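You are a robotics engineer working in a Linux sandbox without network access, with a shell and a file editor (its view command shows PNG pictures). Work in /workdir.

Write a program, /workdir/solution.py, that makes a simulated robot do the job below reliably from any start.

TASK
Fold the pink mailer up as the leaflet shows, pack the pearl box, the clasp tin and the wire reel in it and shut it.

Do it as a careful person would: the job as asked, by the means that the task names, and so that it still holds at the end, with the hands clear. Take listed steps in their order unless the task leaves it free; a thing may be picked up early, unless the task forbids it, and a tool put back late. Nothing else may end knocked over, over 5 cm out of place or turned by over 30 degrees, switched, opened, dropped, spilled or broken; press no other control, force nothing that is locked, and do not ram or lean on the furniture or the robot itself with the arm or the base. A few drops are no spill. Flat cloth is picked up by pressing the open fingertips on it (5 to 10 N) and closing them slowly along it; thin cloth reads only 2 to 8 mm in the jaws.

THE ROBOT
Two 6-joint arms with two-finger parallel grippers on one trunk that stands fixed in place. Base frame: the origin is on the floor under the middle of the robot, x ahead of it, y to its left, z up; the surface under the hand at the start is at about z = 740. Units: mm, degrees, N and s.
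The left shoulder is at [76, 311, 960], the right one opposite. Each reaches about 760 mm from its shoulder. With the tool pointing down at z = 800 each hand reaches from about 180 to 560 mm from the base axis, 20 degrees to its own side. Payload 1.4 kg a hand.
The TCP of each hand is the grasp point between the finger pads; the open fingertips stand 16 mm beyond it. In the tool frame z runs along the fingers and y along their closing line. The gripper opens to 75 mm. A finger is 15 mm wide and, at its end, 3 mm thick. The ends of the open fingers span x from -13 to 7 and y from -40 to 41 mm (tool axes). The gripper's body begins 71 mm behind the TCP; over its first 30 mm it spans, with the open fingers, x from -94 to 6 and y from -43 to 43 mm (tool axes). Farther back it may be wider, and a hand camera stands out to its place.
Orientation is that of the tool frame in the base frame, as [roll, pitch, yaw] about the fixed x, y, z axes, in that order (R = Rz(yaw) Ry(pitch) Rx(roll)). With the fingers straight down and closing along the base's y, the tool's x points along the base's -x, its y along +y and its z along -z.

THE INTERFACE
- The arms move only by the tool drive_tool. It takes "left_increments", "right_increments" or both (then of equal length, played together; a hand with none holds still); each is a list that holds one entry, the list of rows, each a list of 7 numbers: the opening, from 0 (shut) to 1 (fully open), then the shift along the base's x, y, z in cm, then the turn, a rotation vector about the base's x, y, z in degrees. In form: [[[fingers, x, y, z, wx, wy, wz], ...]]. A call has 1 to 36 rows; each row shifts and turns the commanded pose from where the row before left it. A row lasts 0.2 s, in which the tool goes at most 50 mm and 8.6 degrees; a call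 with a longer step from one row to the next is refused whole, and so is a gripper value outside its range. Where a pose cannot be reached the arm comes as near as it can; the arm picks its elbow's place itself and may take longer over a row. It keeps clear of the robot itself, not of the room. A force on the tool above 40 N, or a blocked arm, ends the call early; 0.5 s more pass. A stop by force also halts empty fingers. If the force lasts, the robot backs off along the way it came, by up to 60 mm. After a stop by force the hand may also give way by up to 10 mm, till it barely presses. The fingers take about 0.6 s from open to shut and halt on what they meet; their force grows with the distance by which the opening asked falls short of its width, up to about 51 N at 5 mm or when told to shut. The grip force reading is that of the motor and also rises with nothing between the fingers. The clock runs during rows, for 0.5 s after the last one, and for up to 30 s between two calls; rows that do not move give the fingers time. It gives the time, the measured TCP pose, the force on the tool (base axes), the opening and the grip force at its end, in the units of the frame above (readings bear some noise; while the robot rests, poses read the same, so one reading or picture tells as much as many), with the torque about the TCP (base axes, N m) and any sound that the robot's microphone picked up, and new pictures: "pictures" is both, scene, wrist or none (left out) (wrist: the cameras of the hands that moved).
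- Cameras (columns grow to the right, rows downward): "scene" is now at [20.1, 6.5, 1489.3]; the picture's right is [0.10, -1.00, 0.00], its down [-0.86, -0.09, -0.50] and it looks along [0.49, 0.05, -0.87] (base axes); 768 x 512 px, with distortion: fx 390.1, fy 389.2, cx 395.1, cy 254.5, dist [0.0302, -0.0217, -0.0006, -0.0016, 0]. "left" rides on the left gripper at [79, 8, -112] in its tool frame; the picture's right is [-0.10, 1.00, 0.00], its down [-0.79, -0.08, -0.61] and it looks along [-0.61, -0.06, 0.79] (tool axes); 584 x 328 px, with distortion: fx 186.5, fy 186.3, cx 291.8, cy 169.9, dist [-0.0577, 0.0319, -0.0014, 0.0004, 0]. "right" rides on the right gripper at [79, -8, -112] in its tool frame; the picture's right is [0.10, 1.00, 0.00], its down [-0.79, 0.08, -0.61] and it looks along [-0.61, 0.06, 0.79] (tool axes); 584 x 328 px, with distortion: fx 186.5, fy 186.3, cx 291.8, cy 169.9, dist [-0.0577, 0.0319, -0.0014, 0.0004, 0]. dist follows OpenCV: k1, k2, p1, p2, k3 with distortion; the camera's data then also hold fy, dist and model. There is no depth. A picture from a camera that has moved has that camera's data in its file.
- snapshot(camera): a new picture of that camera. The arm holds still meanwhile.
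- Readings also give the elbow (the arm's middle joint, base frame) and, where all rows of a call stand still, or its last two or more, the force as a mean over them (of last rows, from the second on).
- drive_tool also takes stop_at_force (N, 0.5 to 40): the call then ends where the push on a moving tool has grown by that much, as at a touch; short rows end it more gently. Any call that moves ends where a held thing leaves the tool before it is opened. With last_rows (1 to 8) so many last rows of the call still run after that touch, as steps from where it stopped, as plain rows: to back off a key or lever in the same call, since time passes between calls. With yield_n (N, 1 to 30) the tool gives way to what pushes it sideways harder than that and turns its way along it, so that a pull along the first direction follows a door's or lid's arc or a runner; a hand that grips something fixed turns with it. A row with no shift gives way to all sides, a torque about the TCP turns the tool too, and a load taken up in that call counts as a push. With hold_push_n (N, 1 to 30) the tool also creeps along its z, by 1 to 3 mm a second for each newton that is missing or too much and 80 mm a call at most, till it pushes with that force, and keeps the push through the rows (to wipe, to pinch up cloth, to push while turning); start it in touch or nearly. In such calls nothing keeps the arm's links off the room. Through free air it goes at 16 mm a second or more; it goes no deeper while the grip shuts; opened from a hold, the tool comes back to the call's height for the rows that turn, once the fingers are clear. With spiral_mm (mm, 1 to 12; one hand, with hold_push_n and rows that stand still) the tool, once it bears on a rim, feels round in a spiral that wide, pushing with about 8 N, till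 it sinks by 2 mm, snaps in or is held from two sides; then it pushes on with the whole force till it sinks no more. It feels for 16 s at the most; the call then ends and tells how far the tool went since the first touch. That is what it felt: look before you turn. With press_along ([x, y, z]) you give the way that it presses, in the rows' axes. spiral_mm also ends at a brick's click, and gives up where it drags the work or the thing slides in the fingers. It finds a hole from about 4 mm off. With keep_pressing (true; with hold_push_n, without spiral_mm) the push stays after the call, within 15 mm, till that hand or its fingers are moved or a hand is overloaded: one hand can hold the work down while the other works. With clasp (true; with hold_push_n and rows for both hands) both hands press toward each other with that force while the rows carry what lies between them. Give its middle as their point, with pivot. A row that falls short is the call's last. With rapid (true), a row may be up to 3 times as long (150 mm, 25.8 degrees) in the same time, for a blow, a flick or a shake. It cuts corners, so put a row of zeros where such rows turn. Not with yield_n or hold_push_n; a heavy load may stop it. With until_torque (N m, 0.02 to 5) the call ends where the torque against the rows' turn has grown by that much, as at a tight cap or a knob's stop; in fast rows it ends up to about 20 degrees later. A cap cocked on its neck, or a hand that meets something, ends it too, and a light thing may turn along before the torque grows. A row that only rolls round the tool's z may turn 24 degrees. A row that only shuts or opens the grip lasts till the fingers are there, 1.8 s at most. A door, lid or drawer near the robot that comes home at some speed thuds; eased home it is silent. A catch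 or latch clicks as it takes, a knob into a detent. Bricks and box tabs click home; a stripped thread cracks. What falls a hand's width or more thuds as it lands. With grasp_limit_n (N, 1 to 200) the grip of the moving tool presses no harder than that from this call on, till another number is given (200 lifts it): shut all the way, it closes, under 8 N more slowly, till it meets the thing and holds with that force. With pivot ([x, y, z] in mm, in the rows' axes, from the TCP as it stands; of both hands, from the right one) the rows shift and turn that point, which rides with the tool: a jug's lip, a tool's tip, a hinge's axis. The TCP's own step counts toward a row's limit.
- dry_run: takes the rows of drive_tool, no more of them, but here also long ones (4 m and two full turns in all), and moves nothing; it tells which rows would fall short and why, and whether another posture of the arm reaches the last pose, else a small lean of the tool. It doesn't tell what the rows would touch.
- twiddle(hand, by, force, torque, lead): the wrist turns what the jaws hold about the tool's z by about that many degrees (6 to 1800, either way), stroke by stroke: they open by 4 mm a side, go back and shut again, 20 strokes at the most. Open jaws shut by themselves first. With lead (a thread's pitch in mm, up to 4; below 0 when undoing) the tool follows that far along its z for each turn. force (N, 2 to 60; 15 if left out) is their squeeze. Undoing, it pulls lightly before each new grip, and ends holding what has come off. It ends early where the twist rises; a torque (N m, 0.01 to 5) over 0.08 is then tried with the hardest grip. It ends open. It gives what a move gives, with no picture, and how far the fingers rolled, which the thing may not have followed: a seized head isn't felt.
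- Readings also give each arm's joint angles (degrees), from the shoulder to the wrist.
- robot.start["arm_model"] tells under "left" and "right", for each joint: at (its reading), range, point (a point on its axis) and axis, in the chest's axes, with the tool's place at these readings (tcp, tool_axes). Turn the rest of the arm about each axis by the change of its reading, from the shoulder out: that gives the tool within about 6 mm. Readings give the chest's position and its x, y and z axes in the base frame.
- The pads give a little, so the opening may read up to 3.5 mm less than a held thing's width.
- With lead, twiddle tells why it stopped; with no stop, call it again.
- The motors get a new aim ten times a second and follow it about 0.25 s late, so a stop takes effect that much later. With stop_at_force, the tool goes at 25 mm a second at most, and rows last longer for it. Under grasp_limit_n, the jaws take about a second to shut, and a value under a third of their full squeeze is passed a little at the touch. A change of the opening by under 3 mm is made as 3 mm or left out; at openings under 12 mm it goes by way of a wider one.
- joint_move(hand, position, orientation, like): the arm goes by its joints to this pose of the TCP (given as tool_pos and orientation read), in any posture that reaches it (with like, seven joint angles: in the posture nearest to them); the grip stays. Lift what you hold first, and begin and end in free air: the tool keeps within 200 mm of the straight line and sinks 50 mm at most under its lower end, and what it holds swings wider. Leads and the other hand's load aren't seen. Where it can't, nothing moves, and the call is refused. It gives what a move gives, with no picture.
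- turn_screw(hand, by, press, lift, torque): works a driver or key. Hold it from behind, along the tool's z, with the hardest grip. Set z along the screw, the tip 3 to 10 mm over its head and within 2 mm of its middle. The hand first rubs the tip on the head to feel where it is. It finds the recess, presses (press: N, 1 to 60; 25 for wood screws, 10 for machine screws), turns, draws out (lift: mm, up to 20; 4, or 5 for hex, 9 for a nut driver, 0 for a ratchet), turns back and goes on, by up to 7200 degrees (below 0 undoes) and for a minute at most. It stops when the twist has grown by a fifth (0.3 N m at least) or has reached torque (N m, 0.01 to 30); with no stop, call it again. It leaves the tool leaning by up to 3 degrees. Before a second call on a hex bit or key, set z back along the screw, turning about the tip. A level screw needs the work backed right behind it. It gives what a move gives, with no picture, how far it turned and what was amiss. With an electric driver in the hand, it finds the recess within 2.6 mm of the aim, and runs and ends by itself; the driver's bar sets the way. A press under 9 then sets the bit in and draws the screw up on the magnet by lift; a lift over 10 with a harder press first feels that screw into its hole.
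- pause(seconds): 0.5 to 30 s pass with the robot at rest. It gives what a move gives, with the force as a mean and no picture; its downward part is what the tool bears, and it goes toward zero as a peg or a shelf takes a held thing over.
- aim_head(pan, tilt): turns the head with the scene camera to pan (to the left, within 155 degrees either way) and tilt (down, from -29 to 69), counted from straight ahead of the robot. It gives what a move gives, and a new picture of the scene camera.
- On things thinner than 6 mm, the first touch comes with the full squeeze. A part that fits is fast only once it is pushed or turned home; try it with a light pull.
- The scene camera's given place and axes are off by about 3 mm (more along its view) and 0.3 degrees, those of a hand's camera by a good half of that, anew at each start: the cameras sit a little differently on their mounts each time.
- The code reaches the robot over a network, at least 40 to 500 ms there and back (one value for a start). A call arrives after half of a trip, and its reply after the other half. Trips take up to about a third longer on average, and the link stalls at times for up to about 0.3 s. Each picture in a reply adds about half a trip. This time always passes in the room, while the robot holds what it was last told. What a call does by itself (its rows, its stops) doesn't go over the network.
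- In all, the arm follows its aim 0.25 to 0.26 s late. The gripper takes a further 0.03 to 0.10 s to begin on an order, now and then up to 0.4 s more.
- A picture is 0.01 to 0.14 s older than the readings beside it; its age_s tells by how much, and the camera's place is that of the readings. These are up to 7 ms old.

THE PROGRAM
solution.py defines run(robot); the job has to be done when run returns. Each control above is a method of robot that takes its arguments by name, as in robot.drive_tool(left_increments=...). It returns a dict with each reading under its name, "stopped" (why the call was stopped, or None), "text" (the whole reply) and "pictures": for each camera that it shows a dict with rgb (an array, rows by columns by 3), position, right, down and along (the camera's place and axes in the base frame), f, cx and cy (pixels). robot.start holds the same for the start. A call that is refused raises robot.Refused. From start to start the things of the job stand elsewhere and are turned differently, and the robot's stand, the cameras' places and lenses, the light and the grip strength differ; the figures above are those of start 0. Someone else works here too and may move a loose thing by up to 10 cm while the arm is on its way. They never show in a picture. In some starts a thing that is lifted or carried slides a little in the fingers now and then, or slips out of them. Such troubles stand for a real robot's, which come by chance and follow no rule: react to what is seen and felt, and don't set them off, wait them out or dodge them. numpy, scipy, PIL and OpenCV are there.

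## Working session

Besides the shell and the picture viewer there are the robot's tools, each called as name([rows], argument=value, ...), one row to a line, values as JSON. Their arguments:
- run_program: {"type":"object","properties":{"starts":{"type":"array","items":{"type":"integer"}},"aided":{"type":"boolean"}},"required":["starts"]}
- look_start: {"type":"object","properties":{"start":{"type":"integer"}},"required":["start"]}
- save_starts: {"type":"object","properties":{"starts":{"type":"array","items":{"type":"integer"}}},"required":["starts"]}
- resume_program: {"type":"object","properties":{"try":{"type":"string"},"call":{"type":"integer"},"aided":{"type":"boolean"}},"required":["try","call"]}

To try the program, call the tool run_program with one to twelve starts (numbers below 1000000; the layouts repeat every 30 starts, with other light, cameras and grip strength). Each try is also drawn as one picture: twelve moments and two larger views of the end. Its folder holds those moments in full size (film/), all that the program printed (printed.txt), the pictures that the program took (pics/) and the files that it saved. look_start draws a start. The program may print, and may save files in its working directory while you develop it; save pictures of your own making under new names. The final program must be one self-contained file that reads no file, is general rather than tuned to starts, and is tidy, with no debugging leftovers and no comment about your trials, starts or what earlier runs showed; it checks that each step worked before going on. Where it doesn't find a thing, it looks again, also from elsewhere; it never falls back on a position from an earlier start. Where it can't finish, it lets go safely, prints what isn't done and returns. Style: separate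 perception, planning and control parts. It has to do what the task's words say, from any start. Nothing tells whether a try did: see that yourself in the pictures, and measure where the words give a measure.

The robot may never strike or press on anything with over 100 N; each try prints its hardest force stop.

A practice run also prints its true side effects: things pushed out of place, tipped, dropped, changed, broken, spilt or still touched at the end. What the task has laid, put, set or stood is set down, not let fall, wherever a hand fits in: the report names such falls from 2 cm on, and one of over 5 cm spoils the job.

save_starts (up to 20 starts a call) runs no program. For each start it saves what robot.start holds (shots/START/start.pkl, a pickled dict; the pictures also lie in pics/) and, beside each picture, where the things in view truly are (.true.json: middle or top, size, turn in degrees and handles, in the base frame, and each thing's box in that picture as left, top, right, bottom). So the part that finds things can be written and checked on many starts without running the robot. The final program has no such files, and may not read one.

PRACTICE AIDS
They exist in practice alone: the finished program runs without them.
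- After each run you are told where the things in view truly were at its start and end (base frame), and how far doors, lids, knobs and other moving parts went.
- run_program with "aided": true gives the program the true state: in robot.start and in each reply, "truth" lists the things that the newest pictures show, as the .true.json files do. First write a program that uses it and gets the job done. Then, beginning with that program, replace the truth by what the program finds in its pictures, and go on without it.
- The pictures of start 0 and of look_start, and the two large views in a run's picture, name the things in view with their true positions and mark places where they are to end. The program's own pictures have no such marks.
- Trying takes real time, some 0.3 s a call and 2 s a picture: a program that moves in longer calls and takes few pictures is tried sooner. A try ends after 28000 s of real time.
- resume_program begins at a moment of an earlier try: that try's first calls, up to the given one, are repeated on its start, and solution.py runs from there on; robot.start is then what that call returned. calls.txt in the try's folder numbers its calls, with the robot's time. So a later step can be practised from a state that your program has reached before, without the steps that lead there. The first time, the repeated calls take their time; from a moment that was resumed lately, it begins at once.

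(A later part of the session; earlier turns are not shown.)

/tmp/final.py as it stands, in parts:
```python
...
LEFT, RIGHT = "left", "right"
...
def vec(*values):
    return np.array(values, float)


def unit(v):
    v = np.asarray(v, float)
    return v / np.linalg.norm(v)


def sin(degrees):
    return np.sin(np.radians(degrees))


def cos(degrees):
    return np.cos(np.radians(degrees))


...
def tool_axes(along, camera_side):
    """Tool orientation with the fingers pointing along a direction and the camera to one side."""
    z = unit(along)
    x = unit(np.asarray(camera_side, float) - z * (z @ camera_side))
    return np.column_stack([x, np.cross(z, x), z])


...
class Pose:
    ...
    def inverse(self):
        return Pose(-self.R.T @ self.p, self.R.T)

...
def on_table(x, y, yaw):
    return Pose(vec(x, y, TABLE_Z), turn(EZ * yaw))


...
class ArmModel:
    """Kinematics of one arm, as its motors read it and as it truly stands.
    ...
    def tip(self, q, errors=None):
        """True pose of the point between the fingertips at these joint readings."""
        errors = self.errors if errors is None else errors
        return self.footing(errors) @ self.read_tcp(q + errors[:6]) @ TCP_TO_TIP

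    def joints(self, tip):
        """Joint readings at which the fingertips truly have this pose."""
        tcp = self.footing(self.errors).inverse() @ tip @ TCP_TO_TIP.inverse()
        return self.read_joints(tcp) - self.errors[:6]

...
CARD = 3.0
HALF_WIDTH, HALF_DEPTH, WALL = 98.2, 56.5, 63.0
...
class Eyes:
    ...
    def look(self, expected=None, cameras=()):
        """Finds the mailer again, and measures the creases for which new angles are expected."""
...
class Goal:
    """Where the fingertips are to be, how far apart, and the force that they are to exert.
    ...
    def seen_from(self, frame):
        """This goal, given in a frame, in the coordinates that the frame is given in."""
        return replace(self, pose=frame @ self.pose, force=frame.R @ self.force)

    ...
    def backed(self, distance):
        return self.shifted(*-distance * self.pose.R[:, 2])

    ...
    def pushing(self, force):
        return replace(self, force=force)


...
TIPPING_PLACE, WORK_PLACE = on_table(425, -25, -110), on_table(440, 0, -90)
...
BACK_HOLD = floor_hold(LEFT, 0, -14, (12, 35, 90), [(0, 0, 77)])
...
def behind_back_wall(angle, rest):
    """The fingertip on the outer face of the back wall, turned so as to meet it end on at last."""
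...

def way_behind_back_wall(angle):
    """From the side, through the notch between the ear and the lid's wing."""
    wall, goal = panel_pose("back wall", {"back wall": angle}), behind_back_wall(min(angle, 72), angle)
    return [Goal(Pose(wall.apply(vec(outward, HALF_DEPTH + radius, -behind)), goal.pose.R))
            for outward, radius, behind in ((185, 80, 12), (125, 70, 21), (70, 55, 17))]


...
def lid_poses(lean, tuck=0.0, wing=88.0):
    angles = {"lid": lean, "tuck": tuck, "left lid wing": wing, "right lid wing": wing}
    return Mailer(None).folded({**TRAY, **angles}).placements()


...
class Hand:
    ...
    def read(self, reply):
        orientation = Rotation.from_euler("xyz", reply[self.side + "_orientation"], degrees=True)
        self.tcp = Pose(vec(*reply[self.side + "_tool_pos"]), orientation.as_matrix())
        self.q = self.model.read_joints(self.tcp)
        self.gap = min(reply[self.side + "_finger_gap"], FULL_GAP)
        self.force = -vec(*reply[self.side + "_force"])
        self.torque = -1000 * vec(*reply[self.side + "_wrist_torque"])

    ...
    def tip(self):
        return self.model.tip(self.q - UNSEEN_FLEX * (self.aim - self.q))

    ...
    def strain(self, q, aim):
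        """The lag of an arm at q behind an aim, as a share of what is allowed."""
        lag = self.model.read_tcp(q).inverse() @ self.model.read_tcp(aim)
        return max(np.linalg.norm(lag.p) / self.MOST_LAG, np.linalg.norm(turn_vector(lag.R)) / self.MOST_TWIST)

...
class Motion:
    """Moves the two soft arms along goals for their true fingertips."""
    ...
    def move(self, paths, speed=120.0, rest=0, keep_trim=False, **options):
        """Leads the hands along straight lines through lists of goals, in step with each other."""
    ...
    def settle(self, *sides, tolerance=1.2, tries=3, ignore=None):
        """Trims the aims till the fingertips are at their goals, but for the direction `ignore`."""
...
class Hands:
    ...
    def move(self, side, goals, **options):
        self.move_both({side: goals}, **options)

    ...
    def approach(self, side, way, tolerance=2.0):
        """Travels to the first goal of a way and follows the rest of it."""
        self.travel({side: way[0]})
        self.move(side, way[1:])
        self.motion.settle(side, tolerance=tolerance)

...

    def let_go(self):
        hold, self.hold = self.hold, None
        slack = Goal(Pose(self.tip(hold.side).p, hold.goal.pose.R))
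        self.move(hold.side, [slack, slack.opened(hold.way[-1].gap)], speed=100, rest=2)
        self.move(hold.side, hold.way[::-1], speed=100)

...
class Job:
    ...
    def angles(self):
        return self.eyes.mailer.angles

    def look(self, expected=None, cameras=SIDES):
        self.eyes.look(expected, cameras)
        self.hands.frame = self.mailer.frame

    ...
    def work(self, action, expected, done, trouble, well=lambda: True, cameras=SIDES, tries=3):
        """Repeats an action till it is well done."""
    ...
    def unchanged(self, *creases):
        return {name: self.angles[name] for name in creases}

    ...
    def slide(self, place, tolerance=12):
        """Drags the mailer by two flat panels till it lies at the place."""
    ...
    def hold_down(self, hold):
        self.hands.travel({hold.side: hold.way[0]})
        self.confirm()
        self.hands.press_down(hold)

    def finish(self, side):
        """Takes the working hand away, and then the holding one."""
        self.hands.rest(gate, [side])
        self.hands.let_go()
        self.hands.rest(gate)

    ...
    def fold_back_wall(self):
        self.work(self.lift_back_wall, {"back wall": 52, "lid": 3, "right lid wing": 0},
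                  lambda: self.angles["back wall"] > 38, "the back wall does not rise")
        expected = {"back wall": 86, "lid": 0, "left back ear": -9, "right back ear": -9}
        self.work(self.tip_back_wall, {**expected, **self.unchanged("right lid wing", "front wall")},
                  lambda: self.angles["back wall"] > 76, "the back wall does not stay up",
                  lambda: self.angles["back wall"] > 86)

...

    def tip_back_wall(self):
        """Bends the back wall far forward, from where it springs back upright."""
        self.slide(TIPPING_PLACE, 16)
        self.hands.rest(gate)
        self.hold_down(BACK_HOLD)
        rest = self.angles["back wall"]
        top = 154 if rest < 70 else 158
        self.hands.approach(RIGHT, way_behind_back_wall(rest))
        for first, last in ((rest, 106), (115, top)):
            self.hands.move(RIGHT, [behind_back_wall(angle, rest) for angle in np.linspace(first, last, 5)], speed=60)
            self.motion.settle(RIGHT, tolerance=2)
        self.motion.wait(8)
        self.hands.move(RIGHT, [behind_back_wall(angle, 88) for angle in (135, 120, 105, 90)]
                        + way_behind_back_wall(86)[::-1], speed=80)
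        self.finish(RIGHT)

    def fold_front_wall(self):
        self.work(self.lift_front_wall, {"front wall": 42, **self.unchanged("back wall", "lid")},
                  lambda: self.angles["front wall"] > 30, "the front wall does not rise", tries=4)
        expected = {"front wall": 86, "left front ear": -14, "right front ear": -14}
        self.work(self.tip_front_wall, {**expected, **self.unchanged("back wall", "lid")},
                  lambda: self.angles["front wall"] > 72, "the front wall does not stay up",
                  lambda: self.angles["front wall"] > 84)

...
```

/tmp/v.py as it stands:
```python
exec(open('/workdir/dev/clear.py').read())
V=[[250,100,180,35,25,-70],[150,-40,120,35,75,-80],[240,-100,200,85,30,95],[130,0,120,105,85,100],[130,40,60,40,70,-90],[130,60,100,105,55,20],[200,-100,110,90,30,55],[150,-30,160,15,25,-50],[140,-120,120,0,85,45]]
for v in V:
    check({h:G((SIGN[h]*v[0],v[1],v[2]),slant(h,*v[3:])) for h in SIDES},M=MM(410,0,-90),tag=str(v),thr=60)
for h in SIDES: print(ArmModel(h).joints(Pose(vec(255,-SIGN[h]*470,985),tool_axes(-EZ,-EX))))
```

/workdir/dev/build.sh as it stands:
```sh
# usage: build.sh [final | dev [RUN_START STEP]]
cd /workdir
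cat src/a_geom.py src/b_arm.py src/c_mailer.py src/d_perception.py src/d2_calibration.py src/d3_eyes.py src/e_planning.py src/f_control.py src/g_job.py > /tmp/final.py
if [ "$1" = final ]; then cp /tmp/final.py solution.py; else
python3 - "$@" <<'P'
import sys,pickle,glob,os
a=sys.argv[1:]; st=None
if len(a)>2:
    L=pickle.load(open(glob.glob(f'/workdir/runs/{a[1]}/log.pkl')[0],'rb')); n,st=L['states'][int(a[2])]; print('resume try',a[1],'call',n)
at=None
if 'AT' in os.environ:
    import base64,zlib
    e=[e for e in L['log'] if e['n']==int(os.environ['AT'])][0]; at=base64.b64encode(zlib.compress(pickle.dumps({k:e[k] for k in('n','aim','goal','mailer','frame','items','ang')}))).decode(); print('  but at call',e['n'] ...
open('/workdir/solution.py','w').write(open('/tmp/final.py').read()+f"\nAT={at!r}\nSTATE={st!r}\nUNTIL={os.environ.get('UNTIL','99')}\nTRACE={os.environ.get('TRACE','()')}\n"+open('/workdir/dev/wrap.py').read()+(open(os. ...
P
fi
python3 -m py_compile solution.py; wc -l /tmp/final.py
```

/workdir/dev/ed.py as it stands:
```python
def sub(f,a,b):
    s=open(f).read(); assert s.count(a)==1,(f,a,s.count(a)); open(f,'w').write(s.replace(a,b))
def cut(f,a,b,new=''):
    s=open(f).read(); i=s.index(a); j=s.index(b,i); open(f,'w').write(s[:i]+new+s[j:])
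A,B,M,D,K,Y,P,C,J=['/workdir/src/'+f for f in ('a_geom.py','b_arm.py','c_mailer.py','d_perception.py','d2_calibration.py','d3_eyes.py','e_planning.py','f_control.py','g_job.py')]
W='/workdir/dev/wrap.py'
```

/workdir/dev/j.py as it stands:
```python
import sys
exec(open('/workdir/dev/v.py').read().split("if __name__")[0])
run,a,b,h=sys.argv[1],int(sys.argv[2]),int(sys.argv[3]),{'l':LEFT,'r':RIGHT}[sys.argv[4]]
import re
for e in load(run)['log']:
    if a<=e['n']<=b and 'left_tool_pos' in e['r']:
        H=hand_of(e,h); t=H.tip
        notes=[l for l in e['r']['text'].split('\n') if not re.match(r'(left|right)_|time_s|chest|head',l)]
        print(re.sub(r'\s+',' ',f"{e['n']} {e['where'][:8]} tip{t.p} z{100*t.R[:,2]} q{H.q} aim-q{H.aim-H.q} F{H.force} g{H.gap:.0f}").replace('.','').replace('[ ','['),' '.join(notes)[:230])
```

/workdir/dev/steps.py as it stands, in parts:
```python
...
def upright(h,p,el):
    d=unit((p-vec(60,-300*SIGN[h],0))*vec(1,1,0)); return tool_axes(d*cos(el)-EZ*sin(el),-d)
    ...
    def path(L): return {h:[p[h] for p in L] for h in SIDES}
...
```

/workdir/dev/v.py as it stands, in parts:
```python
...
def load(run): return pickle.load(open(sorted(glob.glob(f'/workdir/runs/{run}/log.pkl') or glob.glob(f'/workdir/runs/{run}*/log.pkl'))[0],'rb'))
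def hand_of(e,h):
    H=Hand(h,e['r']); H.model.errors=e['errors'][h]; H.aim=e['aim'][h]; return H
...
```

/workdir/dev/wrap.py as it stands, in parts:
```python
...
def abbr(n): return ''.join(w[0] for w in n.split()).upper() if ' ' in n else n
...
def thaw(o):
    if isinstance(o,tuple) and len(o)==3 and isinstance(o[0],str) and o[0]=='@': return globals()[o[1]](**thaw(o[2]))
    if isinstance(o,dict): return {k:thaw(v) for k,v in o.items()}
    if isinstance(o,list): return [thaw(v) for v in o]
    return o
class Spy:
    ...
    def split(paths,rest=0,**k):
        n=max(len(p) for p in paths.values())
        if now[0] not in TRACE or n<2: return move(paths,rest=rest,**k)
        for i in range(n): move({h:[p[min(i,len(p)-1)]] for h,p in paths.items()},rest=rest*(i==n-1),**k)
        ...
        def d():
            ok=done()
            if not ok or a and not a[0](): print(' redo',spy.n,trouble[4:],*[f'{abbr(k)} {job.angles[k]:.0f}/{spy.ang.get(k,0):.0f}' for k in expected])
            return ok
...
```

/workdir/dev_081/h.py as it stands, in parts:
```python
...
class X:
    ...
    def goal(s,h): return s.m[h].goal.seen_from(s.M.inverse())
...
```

```bash
cd /workdir && python3 dev/v.py 127_start7 196 214 lr BW,lid,LBE,RBE 2>&1 | cut -c1-200; python3 dev/j.py 127_start7 203 211 l | cut -c1-200; for s in 4 5 7 10 11 12; do grep -E "LBE.*RBE.*RLW" runs/127_start$s/verbose.txt | cut -c1-110; done
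```

```text
196 tip_back_ l[-1 -13 7] e[-1 1 4] F[1 1 -11] g0 r[74 107 37] e[4 5 0] F[-4 1 1] g0
197 tip_back_ l[-1 -13 7] e[-1 1 4] F[1 2 -12] g0 r[73 107 37] e[3 5 0] F[-4 0 0] g0
198 tip_back_ l[-1 -13 7] e[-1 1 4] F[0 1 -11] g0 r[73 107 37] e[3 5 0] F[-4 -3 -1] g0
199 tip_back_ l[-2 -13 7] e[-2 1 4] F[0 2 -12] g0 r[71 107 38] e[1 5 1] F[-5 -2 -2] g0
200 tip_back_ l[-2 -13 6] e[-2 1 3] F[1 2 -13] g0 r[71 36 56] e[1 -9 1] F[1 -5 0] g0
201 tip_back_ l[-2 -13 6] e[-2 1 3] F[1 2 -12] g0 r[71 36 56] e[1 -9 0] F[0 3 -4] g0
202 tip_back_ l[-2 -13 6] e[-2 1 3] F[0 3 -12] g0 r[69 42 58] e[-1 -3 3] F[1 -4 -2] g0
203 tip_back_ l[-2 -13 6] e[-2 1 3] F[0 2 -12] g0 r[68 45 59] e[-2 0 4] F[0 -1 -2] g0
204 tip_back_ l[-2 -13 6] e[-2 1 3] F[-1 1 -13] g0 r[69 19 40] e[-1 10 11] F[-1 -10 -14] g0
205 tip_back_ l[-2 -13 6] e[-2 1 3] F[0 3 -14] g0 r[69 16 37] e[-1 7 7] F[-1 -10 -16] g0
206 tip_back_ l[-2 -13 6] e[-2 1 3] F[1 3 -14] g0 r[69 12 29] e[-1 3 0] F[-1 -8 -17] g0
207 tip_back_ l[-2 -13 7] e[-2 1 4] F[1 1 -11] g0 r[69 9 24] e[-1 1 -5] F[-2 -12 -16] g0
208 tip_back_ l[-2 -13 6] e[-2 1 3] F[1 2 -13] g0 r[69 10 25] e[-1 1 -5] F[0 -8 -16] g0
209 tip_back_ l[-3 -12 7] e[-3 2 4] F[-1 -1 -6] g0 r[185 74 78] e[0 0 -2] F[-2 -3 2] g0
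210 finish l[-3 -12 7] e[-3 2 4] F[0 -1 -7] g0 r[177 25 191] e[1 0 1] F[0 -2 0] g0
211 finish l[0 -7 12] e[3 5 5] F[0 1 0] g0 r[178 25 191] e[1 0 1] F[-1 -1 0] g0
212 finish l[2 -13 79] e[2 1 -1] F[0 -1 2] g0 r[178 25 191] e[1 0 1] F[0 0 0] g0
213 finish l[-197 -109 189] e[3 1 -1] F[-2 0 1] g0 r[177 25 191] e[1 0 1] F[0 0 0] g0 => [445, -28] -113 t0 BW94 LBE-43? lid-17 RBE-41
203 tip_back tip[415 -19 746] z[70 -42 -57] q[39 48 134 -54 97 93] aim-q[-1 4 2 11 0 -2] F[2 -1 -12] g0 right joints allow a turn about the tool's z of: [130.0, -110.0]
204 tip_back tip[414 -19 746] z[70 -42 -57] q[38 48 134 -54 97 93] aim-q[-1 4 2 11 0 -2] F[2 0 -13] g0 right joints allow a turn about the tool's z of: [130.0, -100.0]
205 tip_back tip[415 -19 746] z[70 -42 -57] q[38 48 134 -54 97 93] aim-q[-1 4 2 11 0 -2] F[3 -1 -14] g0 right joints allow a turn about the tool's z of: [130.0, -100.0]
206 tip_back tip[414 -19 746] z[70 -42 -57] q[38 48 134 -54 97 93] aim-q[-1 4 2 11 0 -2] F[3 -2 -14] g0 right joints allow a turn about the tool's z of: [130.0, -100.0]
207 tip_back tip[415 -19 747] z[70 -42 -57] q[38 48 134 -54 97 93] aim-q[-1 4 2 11 0 -2] F[0 -1 -11] g0 right joints allow a turn about the tool's z of: [130.0, -100.0] the left forearm leant on somet
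208 tip_back tip[414 -19 746] z[70 -42 -57] q[39 48 134 -54 97 93] aim-q[-1 4 2 11 0 -2] F[2 -2 -13] g0 the left forearm leant on something, up to 4 N
209 tip_back tip[416 -18 747] z[71 -42 -57] q[38 48 134 -55 97 92] aim-q[-1 4 2 12 0 -2] F[-0 1 -6] g0 right joints allow a turn about the tool's z of: [130.0, -110.0] the left forearm leant on someth
210 finish tip[416 -18 747] z[71 -42 -57] q[38 48 134 -55 97 92] aim-q[-1 4 2 12 0 -2] F[-1 0 -7] g0 right joints allow a turn about the tool's z of: [190.0, -50.0] the left forearm leant on something
211 finish tip[419 -22 752] z[71 -43 -56] q[38 47 133 -55 96 93] aim-q[-0 0 0 -0 -1 0] F[0 -0 -0] g0 left joints allow a turn about the tool's z of: [210.0, -20.0] the left forearm leant on something,
275 attempt [428. -33.] -110 d[5. 1.] 0 t0 BW 95/93 lid -25/-22 LBE -43/-42? RBE -33/-31 RLW -9/-8 FW 25/25
217 attempt [432. -28.] -111 d[-6. -1.] -0 t0 BW 86/85 lid -13/-12 LBE -20/-17? RBE -13/-13 RLW -7/-9 FW 26/26
244 attempt [433. -29.] -111 d[-6. -2.] 0 t0 BW 94/92 lid -23/-20 LBE -42/-41? RBE -34/-32 RLW -5/-5 FW 25/25
216 attempt [443. -30.] -112 d[-2. -2.] 1 t0 BW 96/94 lid -19/-17 LBE -44/-43? RBE -43/-41 RLW -10/-9 FW 25/25
252 attempt [426. -35.] -113 d[-4. -0.] 0 t0 BW 94/92 lid -23/-20 LBE -41/-39? RBE -32/-30 RLW -14/-13 FW 19/1
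219 attempt [427. -35.] -111 d[-2.  3.] 1 t0 BW 95/93 lid -25/-21 LBE -42/-41? RBE -33/-32 RLW -17/-16 FW 22/2
222 attempt [442. -32.] -113 d[ 3. -1.] 0 t0 BW 96/95 lid -16/-14 LBE -43/-44? RBE -44/-43 RLW -14/-14 FW 28/2
```

```bash
cd /workdir && cat dev/fake.py; cat src/b_arm.py
```

```text
import sys,pickle,json,glob,functools,collections
exec(open('/tmp/final.py').read())
np.set_printoptions(precision=0, suppress=True, linewidth=200)
src=open('/workdir/dev/clear.py').read(); exec(src[src.index('def MM'):src.index('import itertools')])
LAY={}
for s in range(30):
    t=json.load(open(glob.glob(f'/workdir/shots/{s}/pics/*scene*.true.json')[0])); t=t['things'] if isinstance(t,dict) else t
    LAY[s]={x['name']:x for x in t}
def where():
    f=sys._getframe()
    while f:
        if isinstance(f.f_locals.get('self'),Job) and f.f_code.co_name not in('work','look','<lambda>','play','aim'): return f.f_code.co_name
        f=f.f_back
class Robot:
    Refused=KeyError
    def __init__(s,n): s.start=pickle.load(open(f'/workdir/shots/{n}/start.pkl','rb')); s.t=0
    def pause(s,seconds): s.t+=seconds
    def aim_head(s,**k): pass
def fake(n,edge,leaflet,collide=False,first=0,last=99):
    R=Robot(n); job=Job(R); L=LAY[n]; e=job.eyes; m=L['pink mailer']; e.table=Table(edge,leaflet); e.mailer=Mailer(on_table(*m['centre'][:2],m['yaw'])); job.hands.frame=e.mailer.frame
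    for it in e.items: it.pose=on_table(*L[it.name]['centre'][:2],L[it.name]['yaw'])
    def look(expected=None,cameras=()): e.mailer=e.mailer.folded(expected or {})
    e.look=look; e.mailer_has_moved=lambda: False; e.spot=lambda c,i: []; job.holds=lambda s,i: True; job.calibrate=lambda v: None
    worst=collections.defaultdict(lambda:(99,)); hits=collections.defaultdict(lambda:(99,)); low=[]; counts=collections.Counter(); mode=['move']
    def play(aims,rest=0,**o):
        w=where(); R.t+=0.2*(max(len(a) for a in aims.values())+rest)+0.8; counts['calls']+=1
        if collide and mode[0]=='swing':
            for k in range(0,max(len(a) for a in aims.values()),1):
                G={h:Goal(e.mailer.frame.inverse()@job.motion[h].model.tip(aims[h][k][0] if h in aims else job.motion[h].model.joints(job.motion[h].goal.pose)),round(job.motion[h].goal.gap)) for h in SIDES}
                for d,nm in check(G,e.mailer.angles,e.mailer.frame,quiet=True)[:3]:
                    if 'joint' not in nm and (nm[0]+'.'!=nm[:2] or {'l':LEFT,'r':RIGHT}[nm[0]] in aims): hits[w,nm]=min(hits[w,nm],(round(d),k,len(list(aims.values())[0])))
        for h,a in aims.items():
            H=job.motion[h]; H.aim=a[-1][0]; H.q=H.model.joints(H.goal.pose); H.gap=H.goal.gap
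            if w=='pinch_up' and H.gap==0: H.gap=66
    job.motion._play=play; job.motion.settle=lambda *a,**k: None
    sw=job.motion._swing
    def swing(g,**o): mode[0]='swing'; sw(g,**o); mode[0]='move'
    job.motion.travel=swing
    Hand.tip=property(lambda H: H.goal.pose if hasattr(H,"goal") else H.model.tip(H.q))
    for h in SIDES:
        def aim(goal,H=job.motion[h],h=h):
            q=H.model.joints(goal.pose); w=where(); mg=min(H.model.margin(goal.pose),q[2]-35); k=(w,h[0]); worst[k]=min(worst[k],(round(mg),tuple(int(v) for v in q)))
            if w not in('pick','set_down'):
                for B in H.model.bodies(q,goal.gap,0)[:5]: low.extend([(*p[:2],w) for p in B[B[:,2]<762]])
            return Hand.aim_for(H,goal)
        job.motion[h].aim_for=aim
    drag=job.drag
    def fdrag(tr):
        drag(tr); a,b=[np.array([tr[h][k].p for h in SIDES]) for k in (0,-1)]; ang=lambda p: np.degrees(np.arctan2(*(p[1]-p[0])[1::-1]))
        e.mailer=e.mailer.placed(e.mailer.frame.turned(EZ*(ang(b)-ang(a)),a[0]).shifted(b[0]-a[0])); counts['drags']+=1
    job.drag=fdrag
    sd=job.set_down; parks=[]
    def fsd(s,i,spot): sd(s,i,spot); parks.append((i.name[:5],*map(int,spot[:2])))
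    job.set_down=fsd
    err=''
    for i,(name,step) in enumerate(job.steps()):
        if i==0: job.hands.rest(clear_of_table); continue
        if i>last: break
        try: step()
        except (Failure,Setback) as x: err=f'FAIL {i} {x}'; break
    return dict(err=err,worst=worst,hits=hits,low=low,counts=counts,t=R.t,parks=parks)
if __name__=='__main__':
    for edge,leaf in ((190,674),(340,815)):
        r=fake(8 if edge==190 else 16,edge,leaf,True); print(edge,r['err'],r['counts'],r['t'],r['parks'])
        print(' joints',[(k,v) for k,v in r['worst'].items() if v[0]<10])
        print(' hits',[(k,v) for k,v in r['hits'].items() if v[0]<12])
        P=np.array([p[:2] for p in r['low']]); print(' low',P.min(0),P.max(0),{p[2] for p in r['low'] if abs(p[1])>300})
# ======================================================================================
# Model of an arm
# ======================================================================================

JOINT_LOW = vec(-148, -88, 20, -88, 2, -118)
JOINT_HIGH = vec(173, 118, 175, 88, 178, 118)
JOINT_STIFFNESS = vec(80, 80, 80, 10, 10, 10) * 1000 * np.pi / 180    # N mm per degree
JOINT_FRICTION = vec(0.12, 0.37, 0.22, 0.29, 0.27, 0.2)                # degrees of lag
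UNSEEN_FLEX = 0.06    # share of a joint's wind-up that lies beyond its motor's reading
UPPER_ARM, FOREARM, WRIST_LINK = 264.0, vec(-60, 0, 245), 74.0
WRIST_TO_TCP = vec(44.2, 0, 166.2)
TCP_TO_TIP = Pose(vec(3, 0, 15))
FULL_GAP = 75.0


SPHERE = np.array([unit(v) for v in product((-1, 0, 1), repeat=3) if any(v)])
TRUNK = np.array(list(product((-100, 158), (-380, 380), (878, 895))), float)


def padded(points, radius):
    """Points whose convex hull is that of the given ones, grown by a radius."""
    return (np.array(points, float)[:, None] + radius * SPHERE).reshape(-1, 3)


class ArmModel:
    """Kinematics of one arm, as its motors read it and as it truly stands.

    The errors are six joint offsets, the shift and tilt of the arm's foot, and the
    shift and tilt of the hand camera on its mount.
    """

    ERROR_SPREAD = vec(1.2, 2, 2.5, 3, 2, 2, 5, 5, 4, 0.8, 0.8, 1.7, 1.7, 2.2, 0.2, 0.2)

    def __init__(self, side):
        self.sign = SIGN[side]
        self.foot = vec(60, -300 * self.sign, 960)
        self.errors = np.zeros(16)

    def chain(self, q):
        """Points on the six joint axes, the axes, and the TCP's pose."""
        R = turn(EZ * self.sign * q[0])
        shoulder, pitch_axis = self.foot + 20 * R[:, 0], R[:, 1]
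        R = R @ turn(EY * q[1])
        elbow = shoulder + UPPER_ARM * R[:, 2]
        R = R @ turn(EY * q[2])
        wrist = elbow + R @ FOREARM
        R = R @ turn(EY * q[3])
        knuckle, swing_axis = wrist + WRIST_LINK * R[:, 2], self.sign * R[:, 0]
        R = R @ turn(EX * self.sign * (q[4] - 90)) @ turn(EZ * self.sign * q[5])
        points = np.array([self.foot, shoulder, elbow, wrist, knuckle, knuckle])
        axes = np.array([self.sign * EZ, pitch_axis, pitch_axis, pitch_axis, swing_axis,
                         self.sign * R[:, 2]])
        return points, axes, Pose(knuckle + R @ WRIST_TO_TCP, R)

    def read_tcp(self, q):
        return self.chain(q)[2]

    def read_joints(self, tcp):
        """Joint angles for a TCP pose as it is read; a pose too far off gives a straight elbow."""
        knuckle = tcp.p - tcp.R @ WRIST_TO_TCP - self.foot
        heading = np.degrees(np.arctan2(knuckle[1], knuckle[0]))
        plane = turn(EZ * heading)
        along = plane.T @ tcp.R[:, 2]
        pitch = np.degrees(np.arctan2(along[0], along[2])) % 360
        swing = -np.degrees(np.arcsin(np.clip(along[1], -1, 1)))
        wrist = plane.T @ knuckle - 20 * EX - WRIST_LINK * vec(sin(pitch), 0, cos(pitch))
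        forearm = np.linalg.norm(FOREARM)
        bend = np.arccos(np.clip((wrist @ wrist - UPPER_ARM ** 2 - forearm ** 2)
                                 / (2 * UPPER_ARM * forearm), -1, 1))
        shoulder = np.degrees(np.arctan2(wrist[0], wrist[2])
                              - np.arctan2(forearm * np.sin(bend), UPPER_ARM + forearm * np.cos(bend)))
        elbow = np.degrees(bend + np.arctan2(-FOREARM[0], FOREARM[2]))
        roll = (plane @ turn(EY * pitch) @ turn(EX * swing)).T @ tcp.R
        return vec(self.sign * heading, shoulder, elbow, pitch - shoulder - elbow,
                   90 + self.sign * swing, self.sign * np.degrees(np.arctan2(roll[1, 0], roll[0, 0])))

    def footing(self, errors):
        tilt = turn([errors[9], errors[10], 0])
        return Pose(self.foot + errors[6:9] - tilt @ self.foot, tilt)

    def tip(self, q, errors=None):
        """True pose of the point between the fingertips at these joint readings."""
        errors = self.errors if errors is None else errors
        return self.footing(errors) @ self.read_tcp(q + errors[:6]) @ TCP_TO_TIP

    def joints(self, tip):
        """Joint readings at which the fingertips truly have this pose."""
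        tcp = self.footing(self.errors).inverse() @ tip @ TCP_TO_TIP.inverse()
        return self.read_joints(tcp) - self.errors[:6]

    def camera(self, q, mount, errors=None):
        """True pose of the hand camera, whose given pose in the tool's frame is mount."""
        errors = self.errors if errors is None else errors
        true_mount = Pose(mount.p + errors[11:14], mount.R @ turn([errors[14], errors[15], 0]))
        return self.tip(q, errors) @ TCP_TO_TIP.inverse() @ true_mount

    def bodies(self, q, gap, margin):
        """Convex hulls round the two fingers, the gripper's body, and the parts behind it."""
        points, axes, _ = self.chain(q + self.errors[:6])
        _, shoulder, elbow, wrist, knuckle, _ = self.footing(self.errors).apply(points)
        hand = [padded([(x, side * (gap / 2 + y), z) for y, x, z in
                        ((0, 4, 0), (0, -5, 0), (3, 4, 0), (3, -5, 0), (0, 4, -87), (0, -88, -87),
                         (19, 4, -87), (19, -88, -87))], margin) for side in (-1, 1)]
        hand += [padded(list(product((-97, 3), (-46, 46), (-117, -87))), margin),
                 padded([(-47, 0, -130), (-47, 0, -215)], 34 + margin),
                 padded([(0, 0, -150), (76, -8 * self.sign, -138)], 24 + margin)]
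        swing_motor = knuckle - self.sign * axes[4] * 85
        return [self.tip(q).apply(part) for part in hand] + [
            padded(ends, radius + margin) for ends, radius in
            (((knuckle, swing_motor), 40), ((knuckle, wrist), 48), ((wrist, elbow), 58), ((elbow, shoulder), 58))]

    def margin(self, tip):
        """Degrees that the joints have left to their limits at this pose."""
        q = self.joints(tip)
        return min((q - JOINT_LOW).min(), (JOINT_HIGH - q).min())

    def jacobian(self, q, point):
        """Shift of a point on the tool (mm) and turn of the tool per degree of each joint."""
        points, axes, _ = self.chain(q)
        return np.vstack([np.radians(np.cross(axes, point - points)).T, axes.T])

    def wind_up(self, q, force, point):
        """How far the soft joints must be aimed past q to exert this force at this point."""
        return np.degrees(self.jacobian(q, point)[:3].T @ force) / JOINT_STIFFNESS
```

```bash
cd /workdir && cat > dev/tips.py <<'E'
import sys; sys.argv=['']
exec(open('/workdir/dev/v.py').read().split("if __name__")[0])
import os
for run in sorted(glob.glob('/workdir/runs/1[12][0-9]_*')):
    if not os.path.exists(run+'/log.pkl'): continue
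    L=load(os.path.basename(run))['log']
    for i,e in enumerate(L):
        if e['where'] in('tip_back_wall',) and e['call']=='pause':
            o=[]
            for k in L[i-4:i+1]:
                if 'left_tool_pos' not in k['r']: continue
                F=thaw(k['frame']); H=hand_of(k,RIGHT); t=(F.inverse()@H.tip).p; d=t[1:]-vec(56.5,1.5); r=np.linalg.norm(d)
                a=np.degrees(np.arctan2(d[1],d[0])+np.arcsin(4/r)); o.append(f'{a:.0f}/{r:.0f}/{np.linalg.norm(H.force):.0f}')
            nx=[k for k in L[i:] if k['where']=='attempt' and 'scene' in k['r']['pictures']]
            if nx: a=nx[0]['ang']; print(os.path.basename(run),*o,'->',*[f"{abbr(n)} {a[n]:.0f}" for n in ('back wall','lid','left back ear','right back ear')])
E
python3 dev/tips.py
```

```text
117_start1 139/49/15 142/50/16 143/50/17 147/51/19 149/51/19 -> BW 85 lid -13 LBE -15 RBE -11
117_start14 140/51/15 142/51/17 144/51/17 146/51/17 148/51/17 -> BW 84 lid -12 LBE -14 RBE -10
117_start2 137/51/16 141/52/18 144/52/19 147/52/19 157/51/17 -> BW 91 lid -19 LBE -37 RBE -28
117_start9 138/51/16 141/51/17 144/52/20 146/52/20 155/51/16 -> BW 89 lid -18 LBE -31 RBE -23
119_start21 141/53/16 143/53/16 145/53/16 147/54/17 148/53/17 -> BW 84 lid -12 LBE -14 RBE -10
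119_start39 138/51/15 142/51/17 144/51/19 147/51/20 153/50/16 -> BW 88 lid -16 LBE -29 RBE -21
119_start44 138/50/15 142/50/17 146/50/19 147/49/20 149/50/17 -> BW 85 lid -13 LBE -18 RBE -13
119_start46 139/51/15 142/51/15 144/51/19 146/51/19 148/51/18 -> BW 83 lid -13 LBE -13 RBE -10
119_start55 138/51/18 140/51/19 143/51/20 145/51/21 155/50/17 -> BW 90 lid -19 LBE -36 RBE -28
119_start6 137/51/15 141/51/17 144/51/19 146/50/20 152/51/16 -> BW 87 lid -15 LBE -24 RBE -18
123_start46 140/52/17 144/52/18 149/52/22 159/52/22 159/52/22 -> BW 92 lid -22 LBE -42 RBE -31
127_start10 142/52/17 145/52/18 148/52/20 151/53/18 160/52/17 -> BW 92 lid -20 LBE -39 RBE -30
127_start11 140/50/17 143/49/19 148/50/21 150/50/21 159/50/19 -> BW 93 lid -21 LBE -41 RBE -32
127_start12 138/52/16 144/51/20 157/50/20 156/50/18 156/50/18 -> BW 95 lid -14 LBE -44 RBE -43
127_start4 137/51/17 141/52/19 147/52/22 155/51/23 156/51/23 -> BW 93 lid -22 LBE -42 RBE -31
127_start5 103/49/2 138/44/18 141/44/17 146/44/21 150/44/18 -> BW 85 lid -12 LBE -17 RBE -13
127_start5 149/51/16 153/52/16 156/52/15 160/52/17 161/52/14 -> BW 92 lid -20 LBE -41 RBE -32
127_start7 138/54/17 143/53/19 152/52/19 159/52/20 158/52/18 -> BW 94 lid -17 LBE -43 RBE -41
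```

```bash
cd /workdir && python3 - <<'E'
exec(open('/workdir/dev/ed.py').read())
cut(J,"    def tip_back_wall(self):","    def fold_front_wall",'''    def tip_back_wall(self, top=151):
        """Bends the back wall far forward, from where it springs back upright."""
        self.slide(TIPPING_PLACE, 16)
        self.hands.rest(gate)
        self.hold_down(BACK_HOLD)
        rest = self.angles["back wall"]
        self.hands.approach(RIGHT, way_behind_back_wall(rest))
        self.hands.move(RIGHT, [behind_back_wall(angle, rest) for angle in np.linspace(rest, 106, 5)], speed=60)
        self.motion.settle(RIGHT, tolerance=2)
        self.hands.move(RIGHT, [behind_back_wall(angle, rest) for angle in np.linspace(115, top, 5)], speed=60)
        self.hands.push_harder(RIGHT, lambda tip: back_wall_under(tip) > top)
        self.motion.wait(6)
        self.hands.move(RIGHT, [behind_back_wall(angle, 88) for angle in (135, 120, 105, 90)]
                        + way_behind_back_wall(86)[::-1], speed=80)
        self.finish(RIGHT)

''')
sub(P,"def way_behind_back_wall(angle):",'''def back_wall_under(tip):
    """The angle of the back wall, if a fingertip at this pose touches its outer face."""
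    _, y, z = tip.p - vec(0, HALF_DEPTH, CARD / 2)
    return np.degrees(np.arctan2(z, y) + np.arctan2(4, np.hypot(y, z)))


def way_behind_back_wall(angle):''')
sub(C,"    def let_go(self):",'''    def push_harder(self, side, far_enough, step=0.7, most=15):
        """Adds to a hand's force bit by bit, giving the card time to yield, till it has gone far enough."""
        hand = self.motion[side]
        for _ in np.arange(0, most, step):
            if far_enough(self.tip(side)):
                return
            self.motion.move({side: [hand.goal.pushing(hand.goal.force + step * unit(hand.goal.force))]},
                             keep_trim=True, rest=5)

    def let_go(self):''')
E
cat > dev/x7.py <<'E'
_b=back_wall_under
JOB=[]
def back_wall_under(tip):
    a=_b(tip); H=JOB[0].motion[RIGHT]; print(f'{a:.1f}/{np.linalg.norm(tip.p[1:]-vec(56.5,1.5)):.0f}/{np.linalg.norm(H.force):.0f}/{H.strain(H.q,H.aim):.2f}',end=' '); return a
_wait=Motion.wait
def wait(self,s):
    _wait(self,s); print('after',end=' '); back_wall_under(JOB[0].hands.tip(RIGHT))
Motion.wait=wait
def go(self):
    JOB.append(self); self.tip_back_wall(); self.look({"back wall":86}); print({abbr(k):round(v) for k,v in self.robot.ang.items() if abbr(k) in('BW','lid','LBE','RBE')})
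E
for s in 4 7 5; do grep -E "slide|BW" runs/127_start$s/verbose.txt | head -20 | cut -c1-60 | grep -B1 -E "BW (8|9)" | head -2; done; AT=187 EXP=dev/x7.py sh dev/build.sh dev 127_start7 4
```

```text
243 slide [426. -37.] -113 d[4. 1.] 0 t0
275 attempt [428. -33.] -110 d[5. 1.] 0 t0 BW 95/93 lid -25/
184 slide [426. -25.] -110 d[-2. -3.] 0 t0
216 attempt [443. -30.] -112 d[-2. -2.] 1 t0 BW 96/94 lid -1
190 slide [428. -29.] -113 d[-6. -2.] -1 t0
217 attempt [432. -28.] -111 d[-6. -1.] -0 t0 BW 86/85 lid -
resume try 127_start7 call 112
  but at call 187
2290 /tmp/final.py
```

```bash
cd /workdir && AT=184 EXP=dev/x7.py sh dev/build.sh dev 127_start7 4
```

```text
resume try 127_start7 call 112
  but at call 184
2290 /tmp/final.py
```

resume_program(try="127_start7", call=184, aided=true)

```text
start 7: the program ran to its end; ended at 618 s after 48 calls; force stops 0; side effects: none; picture: runs/128_start7/film.png
truly, at the start (base frame, mm): pink mailer middle [490.0, 75.0, 741.0], turned -165.0 degrees; pearl box middle [447.0, 506.0, 748.0], turned 77.0 degrees; pink mailer inside top [491.0, 71.0, 743.0], turned -165.0 degrees; clasp tin middle [643.0, 252.0, 748.0], turned 59.0 degrees; wire reel middle [436.0, -293.0, 748.0], turned 53.0 degrees; pink mailer right inner wall middle [297.0, 25.0, 741.0], turned to -0.0 degrees (shut 90.0, open 0.0); pink mailer right wall top middle [330.0, 33.0, 741.0], turned to -0.0 degrees (shut 90.0, open 0.0); pink mailer right outer wall middle [364.0, 42.0, 741.0], turned to -0.0 degrees (shut 90.0, open 0.0); pink mailer right back ear middle [396.0, -39.0, 741.0], turned to 0.0 degrees (shut 90.0, open 0.0); pink mailer right lid wing middle [428.0, -122.0, 741.0], turned to 0.0 degrees (shut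 90.0, open 0.0); pink mailer right front ear middle [352.0, 129.0, 741.0], turned to -0.0 degrees (shut 90.0, open 0.0); pink mailer back wall middle [512.0, -10.0, 741.0], turned to -0.0 degrees (shut 90.0, open 0.0); pink mailer front wall middle [468.0, 160.0, 741.0], turned to 0.0 degrees (shut 90.0, open 0.0); pink mailer lid middle [534.0, -93.0, 741.0], turned to -0.0 degrees (shut 90.0, open 0.0); pink mailer tuck flap middle [555.0, -174.0, 741.0], turned to -0.0 degrees (shut 90.0, open 0.0); pink mailer left front ear middle [584.0, 190.0, 741.0], turned to -0.0 degrees (shut 90.0, open 0.0)
truly, at the end (base frame, mm): pink mailer middle [427.0, -19.0, 741.0], turned -109.0 degrees; pearl box middle [447.0, 506.0, 748.0], turned 77.0 degrees; pink mailer inside top [430.0, -20.0, 743.0], turned -109.0 degrees; clasp tin middle [537.0, 442.0, 748.0], turned 80.0 degrees; wire reel middle [443.0, -441.0, 748.0], turned 32.0 degrees; pink mailer right lid wing middle [466.0, -148.0, 857.0], turned to -4.7 degrees (shut 90.0, open 0.0); pink mailer right inner wall middle [363.0, -206.0, 752.0], turned to 19.7 degrees (shut 90.0, open 0.0); pink mailer right back ear middle [453.0, -152.0, 771.0], turned to -23.0 degrees (shut 90.0, open 0.0); pink mailer right wall top middle [374.0, -175.0, 742.0], turned to 0.1 degrees (shut 90.0, open 0.0); pink mailer left front ear middle [386.0, 121.0, 755.0], turned to 0.0 degrees (shut 90.0, open 0.0); pink mailer tuck flap middle [523.0, -52.0, 936.0], turned to -1.4 degrees (shut 90.0, open 0.0); pink mailer right outer wall middle [385.0, -142.0, 742.0], turned to 0.0 degrees (shut 90.0, open 0.0); pink mailer lid middle [499.0, -43.0, 857.0], turned to -14.3 degrees (shut 90.0, open 0.0); pink mailer left inner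 wall middle [490.0, 168.0, 753.0], turned to 20.2 degrees (shut 90.0, open 0.0); pink mailer left lid wing middle [534.0, 61.0, 857.0], turned to 0.2 degrees (shut 90.0, open 0.0); pink mailer right front ear middle [309.0, -106.0, 755.0], turned to 0.1 degrees (shut 90.0, open 0.0)
truly, parts that move: pink mailer right inner wall turns from 90 (shut) to 0 (open) degrees: -0 at the start, -0 to 43.1 on the way, 19.7 at the end; pink mailer right wall top turns from 90 (shut) to 0 (open) degrees: -0 at the start, -0.4 to 0.6 on the way, 0.1 at the end; pink mailer right outer wall turns from 90 (shut) to 0 (open) degrees: -0 at the start, -0.1 to 0.7 on the way, 0 at the end; pink mailer right back ear turns from 90 (shut) to 0 (open) degrees: 0 at the start, -45.9 to 1.4 on the way, -23 at the end; pink mailer right lid wing turns from 90 (shut) to 0 (open) degrees: 0 at the start, -16.3 to 44.7 on the way, -4.7 at the end; pink mailer right front ear turns from 90 (shut) to 0 (open) degrees: -0 at the start, -0 to 0.1 on the way, 0.1 at the end; pink mailer back wall turns from 90 (shut) to 0 (open) degrees: -0 at the start, -0.1 to 151.4 on the way, 86.8 at the end; pink mailer front wall turns from 90 (shut) to 0 (open) degrees: 0 at the start, 0 to 66.9 on the way, 26.9 at the end
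 setback 186 confirm the mailer has been moved
139.8/52/14/0.51 140.7/51/14/0.53 141.9/52/13/0.55 143.3/51/14/0.56 143.9/52/15/0.58 144.5/52/16/0.60 145.9/51/15/0.62 147.1/52/16/0.63 147.8/52/16/0.65 148.8/52/17/0.67 149.1/52/17/0.69 150.3/52/17/0.71 151.5/52/18/0.73 after 153.3/52/16/0.71 {'RBE': -23, 'BW': 87, 'lid': -14, 'LBE': -23}
DONE calls 232 t 616 cpu 1
```

```bash
cd /workdir && AT=243 EXP=dev/x7.py sh dev/build.sh dev 127_start4 4
```

```text
resume try 127_start4 call 173
  but at call 243
2290 /tmp/final.py
```

resume_program(try="127_start4", call=243, aided=true)

```text
start 4: the program ran to its end; ended at 709 s after 48 calls; force stops 3, the hardest at 40 N; side effects: none; picture: runs/129_start4/film.png
truly, at the start (base frame, mm): pink mailer middle [412.0, 240.0, 741.0], turned -83.0 degrees; pearl box middle [485.0, 560.0, 748.0], turned 31.0 degrees; pink mailer inside top [416.0, 240.0, 743.0], turned -83.0 degrees; clasp tin middle [618.0, 470.0, 748.0], turned 13.0 degrees; wire reel middle [597.0, -83.0, 748.0], turned -99.0 degrees; pink mailer left front ear middle [313.0, 349.0, 741.0], turned to -0.0 degrees (shut 90.0, open 0.0); pink mailer right front ear middle [340.0, 111.0, 741.0], turned to -0.0 degrees (shut 90.0, open 0.0); pink mailer front wall middle [325.0, 230.0, 741.0], turned to 0.0 degrees (shut 90.0, open 0.0); pink mailer left outer wall middle [397.0, 369.0, 741.0], turned to -0.0 degrees (shut 90.0, open 0.0); pink mailer left wall top middle [393.0, 404.0, 741.0], turned to 0.0 degrees (shut 90.0, open 0.0); pink mailer left inner wall middle [389.0, 438.0, 741.0], turned to 0.0 degrees (shut 90.0, open 0.0); pink mailer right wall top middle [431.0, 76.0, 741.0], turned to 0.0 degrees (shut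 90.0, open 0.0); pink mailer right inner wall middle [435.0, 42.0, 741.0], turned to 0.0 degrees (shut 90.0, open 0.0); pink mailer right outer wall middle [427.0, 111.0, 741.0], turned to -0.0 degrees (shut 90.0, open 0.0); pink mailer left back ear middle [485.0, 369.0, 741.0], turned to 0.0 degrees (shut 90.0, open 0.0); pink mailer back wall middle [500.0, 250.0, 741.0], turned to -0.0 degrees (shut 90.0, open 0.0)
truly, at the end (base frame, mm): pink mailer middle [424.0, -35.0, 741.0], turned -111.0 degrees; pearl box middle [485.0, 560.0, 748.0], turned 31.0 degrees; pink mailer inside top [427.0, -37.0, 743.0], turned -111.0 degrees; clasp tin middle [556.0, 490.0, 748.0], turned 19.0 degrees; wire reel middle [557.0, -408.0, 748.0], turned -145.0 degrees; pink mailer right lid wing middle [456.0, -165.0, 856.0], turned to -8.9 degrees (shut 90.0, open 0.0); pink mailer right back ear middle [447.0, -168.0, 772.0], turned to -30.7 degrees (shut 90.0, open 0.0); pink mailer right inner wall middle [354.0, -220.0, 752.0], turned to 19.4 degrees (shut 90.0, open 0.0); pink mailer tuck flap middle [517.0, -70.0, 934.0], turned to -1.4 degrees (shut 90.0, open 0.0); pink mailer right wall top middle [366.0, -189.0, 742.0], turned to 0.0 degrees (shut 90.0, open 0.0); pink mailer lid middle [491.0, -61.0, 856.0], turned to -21.0 degrees (shut 90.0, open 0.0); pink mailer right outer wall middle [378.0, -157.0, 742.0], turned to 0.0 degrees (shut 90.0, open 0.0); pink mailer left front ear middle [387.0, 107.0, 754.0], turned to 0.2 degrees (shut 90.0, open 0.0); pink mailer right front ear middle [303.0, -118.0, 754.0], turned to 0.0 degrees (shut 90.0, open 0.0); pink mailer left inner wall middle [493.0, 150.0, 752.0], turned to 19.6 degrees (shut 90.0, open 0.0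); pink mailer left lid wing middle [530.0, 43.0, 857.0], turned to 0.0 degrees (shut 90.0, open 0.0)
truly, parts that move: pink mailer left front ear turns from 90 (shut) to 0 (open) degrees: -0 at the start, -0 to 0.2 on the way, 0.2 at the end; pink mailer right front ear turns from 90 (shut) to 0 (open) degrees: -0 at the start, -0 to -0 on the way, 0 at the end; pink mailer front wall turns from 90 (shut) to 0 (open) degrees: 0 at the start, 0 to 63.1 on the way, 25 at the end; pink mailer left outer wall turns from 90 (shut) to 0 (open) degrees: -0 at the start, -0.2 to 0.2 on the way, 0 at the end; pink mailer left wall top turns from 90 (shut) to 0 (open) degrees: 0 at the start, -0.3 to 0.7 on the way, 0.2 at the end; pink mailer left inner wall turns from 90 (shut) to 0 (open) degrees: 0 at the start, -0.2 to 43 on the way, 19.6 at the end; pink mailer right wall top turns from 90 (shut) to 0 (open) degrees: 0 at the start, -0.5 to 4.2 on the way, 0 at the end; pink mailer right inner wall turns from 90 (shut) to 0 (open) degrees: 0 at the start, 0 to 43.1 on the way, 19.4 at the end
 setback 245 confirm the mailer has been moved
135.5/52/15/0.52 137.2/52/15/0.53 138.5/52/16/0.54 139.2/52/15/0.56 140.3/52/15/0.58 141.9/52/16/0.59 143.1/52/16/0.60 144.0/52/16/0.62 146.7/51/16/0.62 150.2/51/15/0.62 154.2/50/15/0.61 after 154.9/51/16/0.60 {'LBE': -39, 'BW': 92, 'lid': -21, 'RBE': -31}
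DONE calls 291 t 708 cpu 1
```

```bash
cd /workdir && python3 - <<'E'
exec(open('/workdir/dev/ed.py').read())
sub(J,"    def tip_back_wall(self, top=151):","    def tip_back_wall(self, top):")
sub(J,'''        self.work(self.tip_back_wall, {**expected, **self.unchanged("right lid wing", "front wall")},
                  lambda: self.angles["back wall"] > 76, "the back wall does not stay up",
                  lambda: self.angles["back wall"] > 86)''','''        tops = iter((151, 154, 157))
        self.work(lambda: self.tip_back_wall(next(tops)), {**expected, **self.unchanged("right lid wing", "front wall")},
                  lambda: self.angles["back wall"] > 76, "the back wall does not stay up",
                  lambda: self.angles["back wall"] > 86)''')
sub(J,"np.linspace(115, top, 5)], speed=60)\n        self.hands.push_harder(RIGHT, lambda tip: back_wall_under(tip) > top)",
      "np.linspace(115, 151, 5)], speed=60)\n        self.hands.push_harder(RIGHT, back_wall_under, top)")
cut(C,"    def push_harder(","    def let_go",'''    def push_harder(self, side, progress, enough, step=0.7, most=15):
        """Adds to a hand's force bit by bit, till the card has yielded enough or is about to."""
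        hand, before = self.motion[side], progress(self.tip(side))
        for _ in np.arange(0, most, step):
            now = progress(self.tip(side))
            if now + 1.5 * (now - before) > enough:
                return
            harder, before = hand.goal.pushing(hand.goal.force + step * unit(hand.goal.force)), now
            self.motion.move({side: [harder]}, keep_trim=True, rest=5)

''')
E
sh dev/build.sh final; python3 dev/j.py 127_start10 598 608 r | cut -c1-150; cat > /tmp/t.py <<'E'
exec(open('/tmp/final.py').read()); np.set_printoptions(precision=0,suppress=True,linewidth=200)
m=ArmModel(RIGHT)
def curl(lean,tuck,a,pt):
    poses=lid_poses(lean,tuck)
    return Goal(poses["tuck"] @ Pose(vec(*pt,0), tool_axes(-vec(sin(a), cos(a), 0), vec(-cos(a), sin(a), 0))))
for x in (428,415,403):
  for a in (68,76,84):
    F=on_table(x,0,-90); o=[]
    for lean in (-10,-20,-28):
        g=curl(lean,0,a,(62,267)); o.append([m.joints(k.seen_from(F).pose)[2:] for k in (g.backed(80),g)])
    print(x,a,*[' '.join(map(str,k))+' |' for k in o])
E
python3 /tmp/t.py
```

```text
2292 /tmp/final.py
598 take_fro tip[389 -204 930] z[19 68 -71] q[1 3 114 45 47 -70] aim-q[0 0 -1 1 -0 1] F[-1 0 -0] g56 left joints allow a turn about the tool's z of: [
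599 take_fro tip[389 -204 930] z[19 68 -71] q[1 3 114 45 48 -70] aim-q[0 0 -1 1 -0 1] F[-1 0 0] g56 left joints allow a turn about the tool's z of: [6
600 take_fro tip[389 -204 930] z[19 68 -71] q[1 3 114 45 48 -70] aim-q[0 0 -1 1 -0 1] F[-0 -0 -0] g56 left joints allow a turn about the tool's z of: 
601 take_fro tip[389 -204 930] z[19 68 -71] q[1 3 114 45 47 -70] aim-q[0 0 -1 1 -0 1] F[-0 0 1] g56 left joints allow a turn about the tool's z of: [6
602 take_fro tip[389 -204 930] z[19 68 -71] q[1 3 114 45 47 -70] aim-q[0 0 -1 1 -0 1] F[-1 -0 0] g56 left joints allow a turn about the tool's z of: [
603 take_fro tip[390 -204 930] z[19 68 -71] q[1 3 114 45 47 -70] aim-q[0 0 -1 1 -0 1] F[-0 0 1] g56 left joints allow a turn about the tool's z of: [6
604 take_fro tip[390 -204 930] z[19 68 -71] q[1 3 114 45 47 -70] aim-q[0 0 -1 1 -0 1] F[0 -1 1] g56 left joints allow a turn about the tool's z of: [6
606 curl_tuc tip[590 -138 913] z[1 92 -40] q[-2 80 22 81 24 80] aim-q[-0 0 0 5 -0 1] F[1 -1 -0] g36 right joints allow a turn about the tool's z of: [
607 curl_tuc tip[590 -138 913] z[1 92 -40] q[-2 80 22 81 24 80] aim-q[0 -0 0 5 -0 1] F[-1 -2 -0] g36 right hand out of reach, approached as far as the
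608 attempt tip[588 -134 910] z[-0 92 -38] q[-2 82 19 83 23 79] aim-q[-0 -2 3 -2 1 1] F[-1 0 -0] g50 right joints allow a turn about the tool's z of: 
428 68 [54. 87. 23. 83.] [ 73.  53.  22. 107.] | [ 14. 114.  23.  84.] [ 51.  73.  20. 106.] | [ 14. 119.  23.  85.] [ 14.  99.  20. 105.] |
428 76 [58. 87. 15. 77.] [ 82.  35.  14. 116.] | [ 27. 109.  15.  79.] [ 66.  53.  13. 116.] | [ 14. 120.  16.  80.] [ 49.  69.  12. 115.] |
428 84 [57. 96.  7. 64.] [ 97.  -7.   8. 145.] | [ 35. 112.   8.  67.] [ 88.   3.   7. 149.] | [ 14. 126.   8.  70.] [ 81.  12.   6. 152.] |
415 68 [61. 84. 23. 83.] [ 79.  50.  22. 108.] | [ 26. 108.  23.  84.] [ 60.  68.  20. 107.] | [ 14. 120.  23.  85.] [ 37.  87.  20. 106.] |
415 76 [65. 84. 15. 77.] [ 88.  32.  14. 117.] | [ 43. 101.  15.  79.] [ 73.  49.  13. 116.] | [ 14. 121.  16.  80.] [ 58.  64.  12. 115.] |
415 84 [64. 93.  8. 63.] [102. -10.   8. 146.] | [ 47. 106.   8.  67.] [ 93.  -0.   7. 150.] | [ 22. 122.   8.  70.] [ 86.   8.   6. 153.] |
403 68 [67. 82. 23. 83.] [ 84.  47.  22. 108.] | [ 41. 101.  23.  84.] [ 66.  65.  20. 107.] | [ 14. 120.  23.  85.] [ 48.  81.  20. 106.] |
403 76 [71. 81. 15. 77.] [ 92.  29.  14. 118.] | [52. 97. 16. 78.] [ 78.  46.  13. 117.] | [ 24. 116.  16.  80.] [ 65.  60.  12. 116.] |
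403 84 [69. 90.  8. 63.] [106. -14.   8. 147.] | [ 55. 102.   8.  67.] [ 98.  -4.   7. 151.] | [ 39. 114.   8.  70.] [ 91.   4.   6. 154.] |
```

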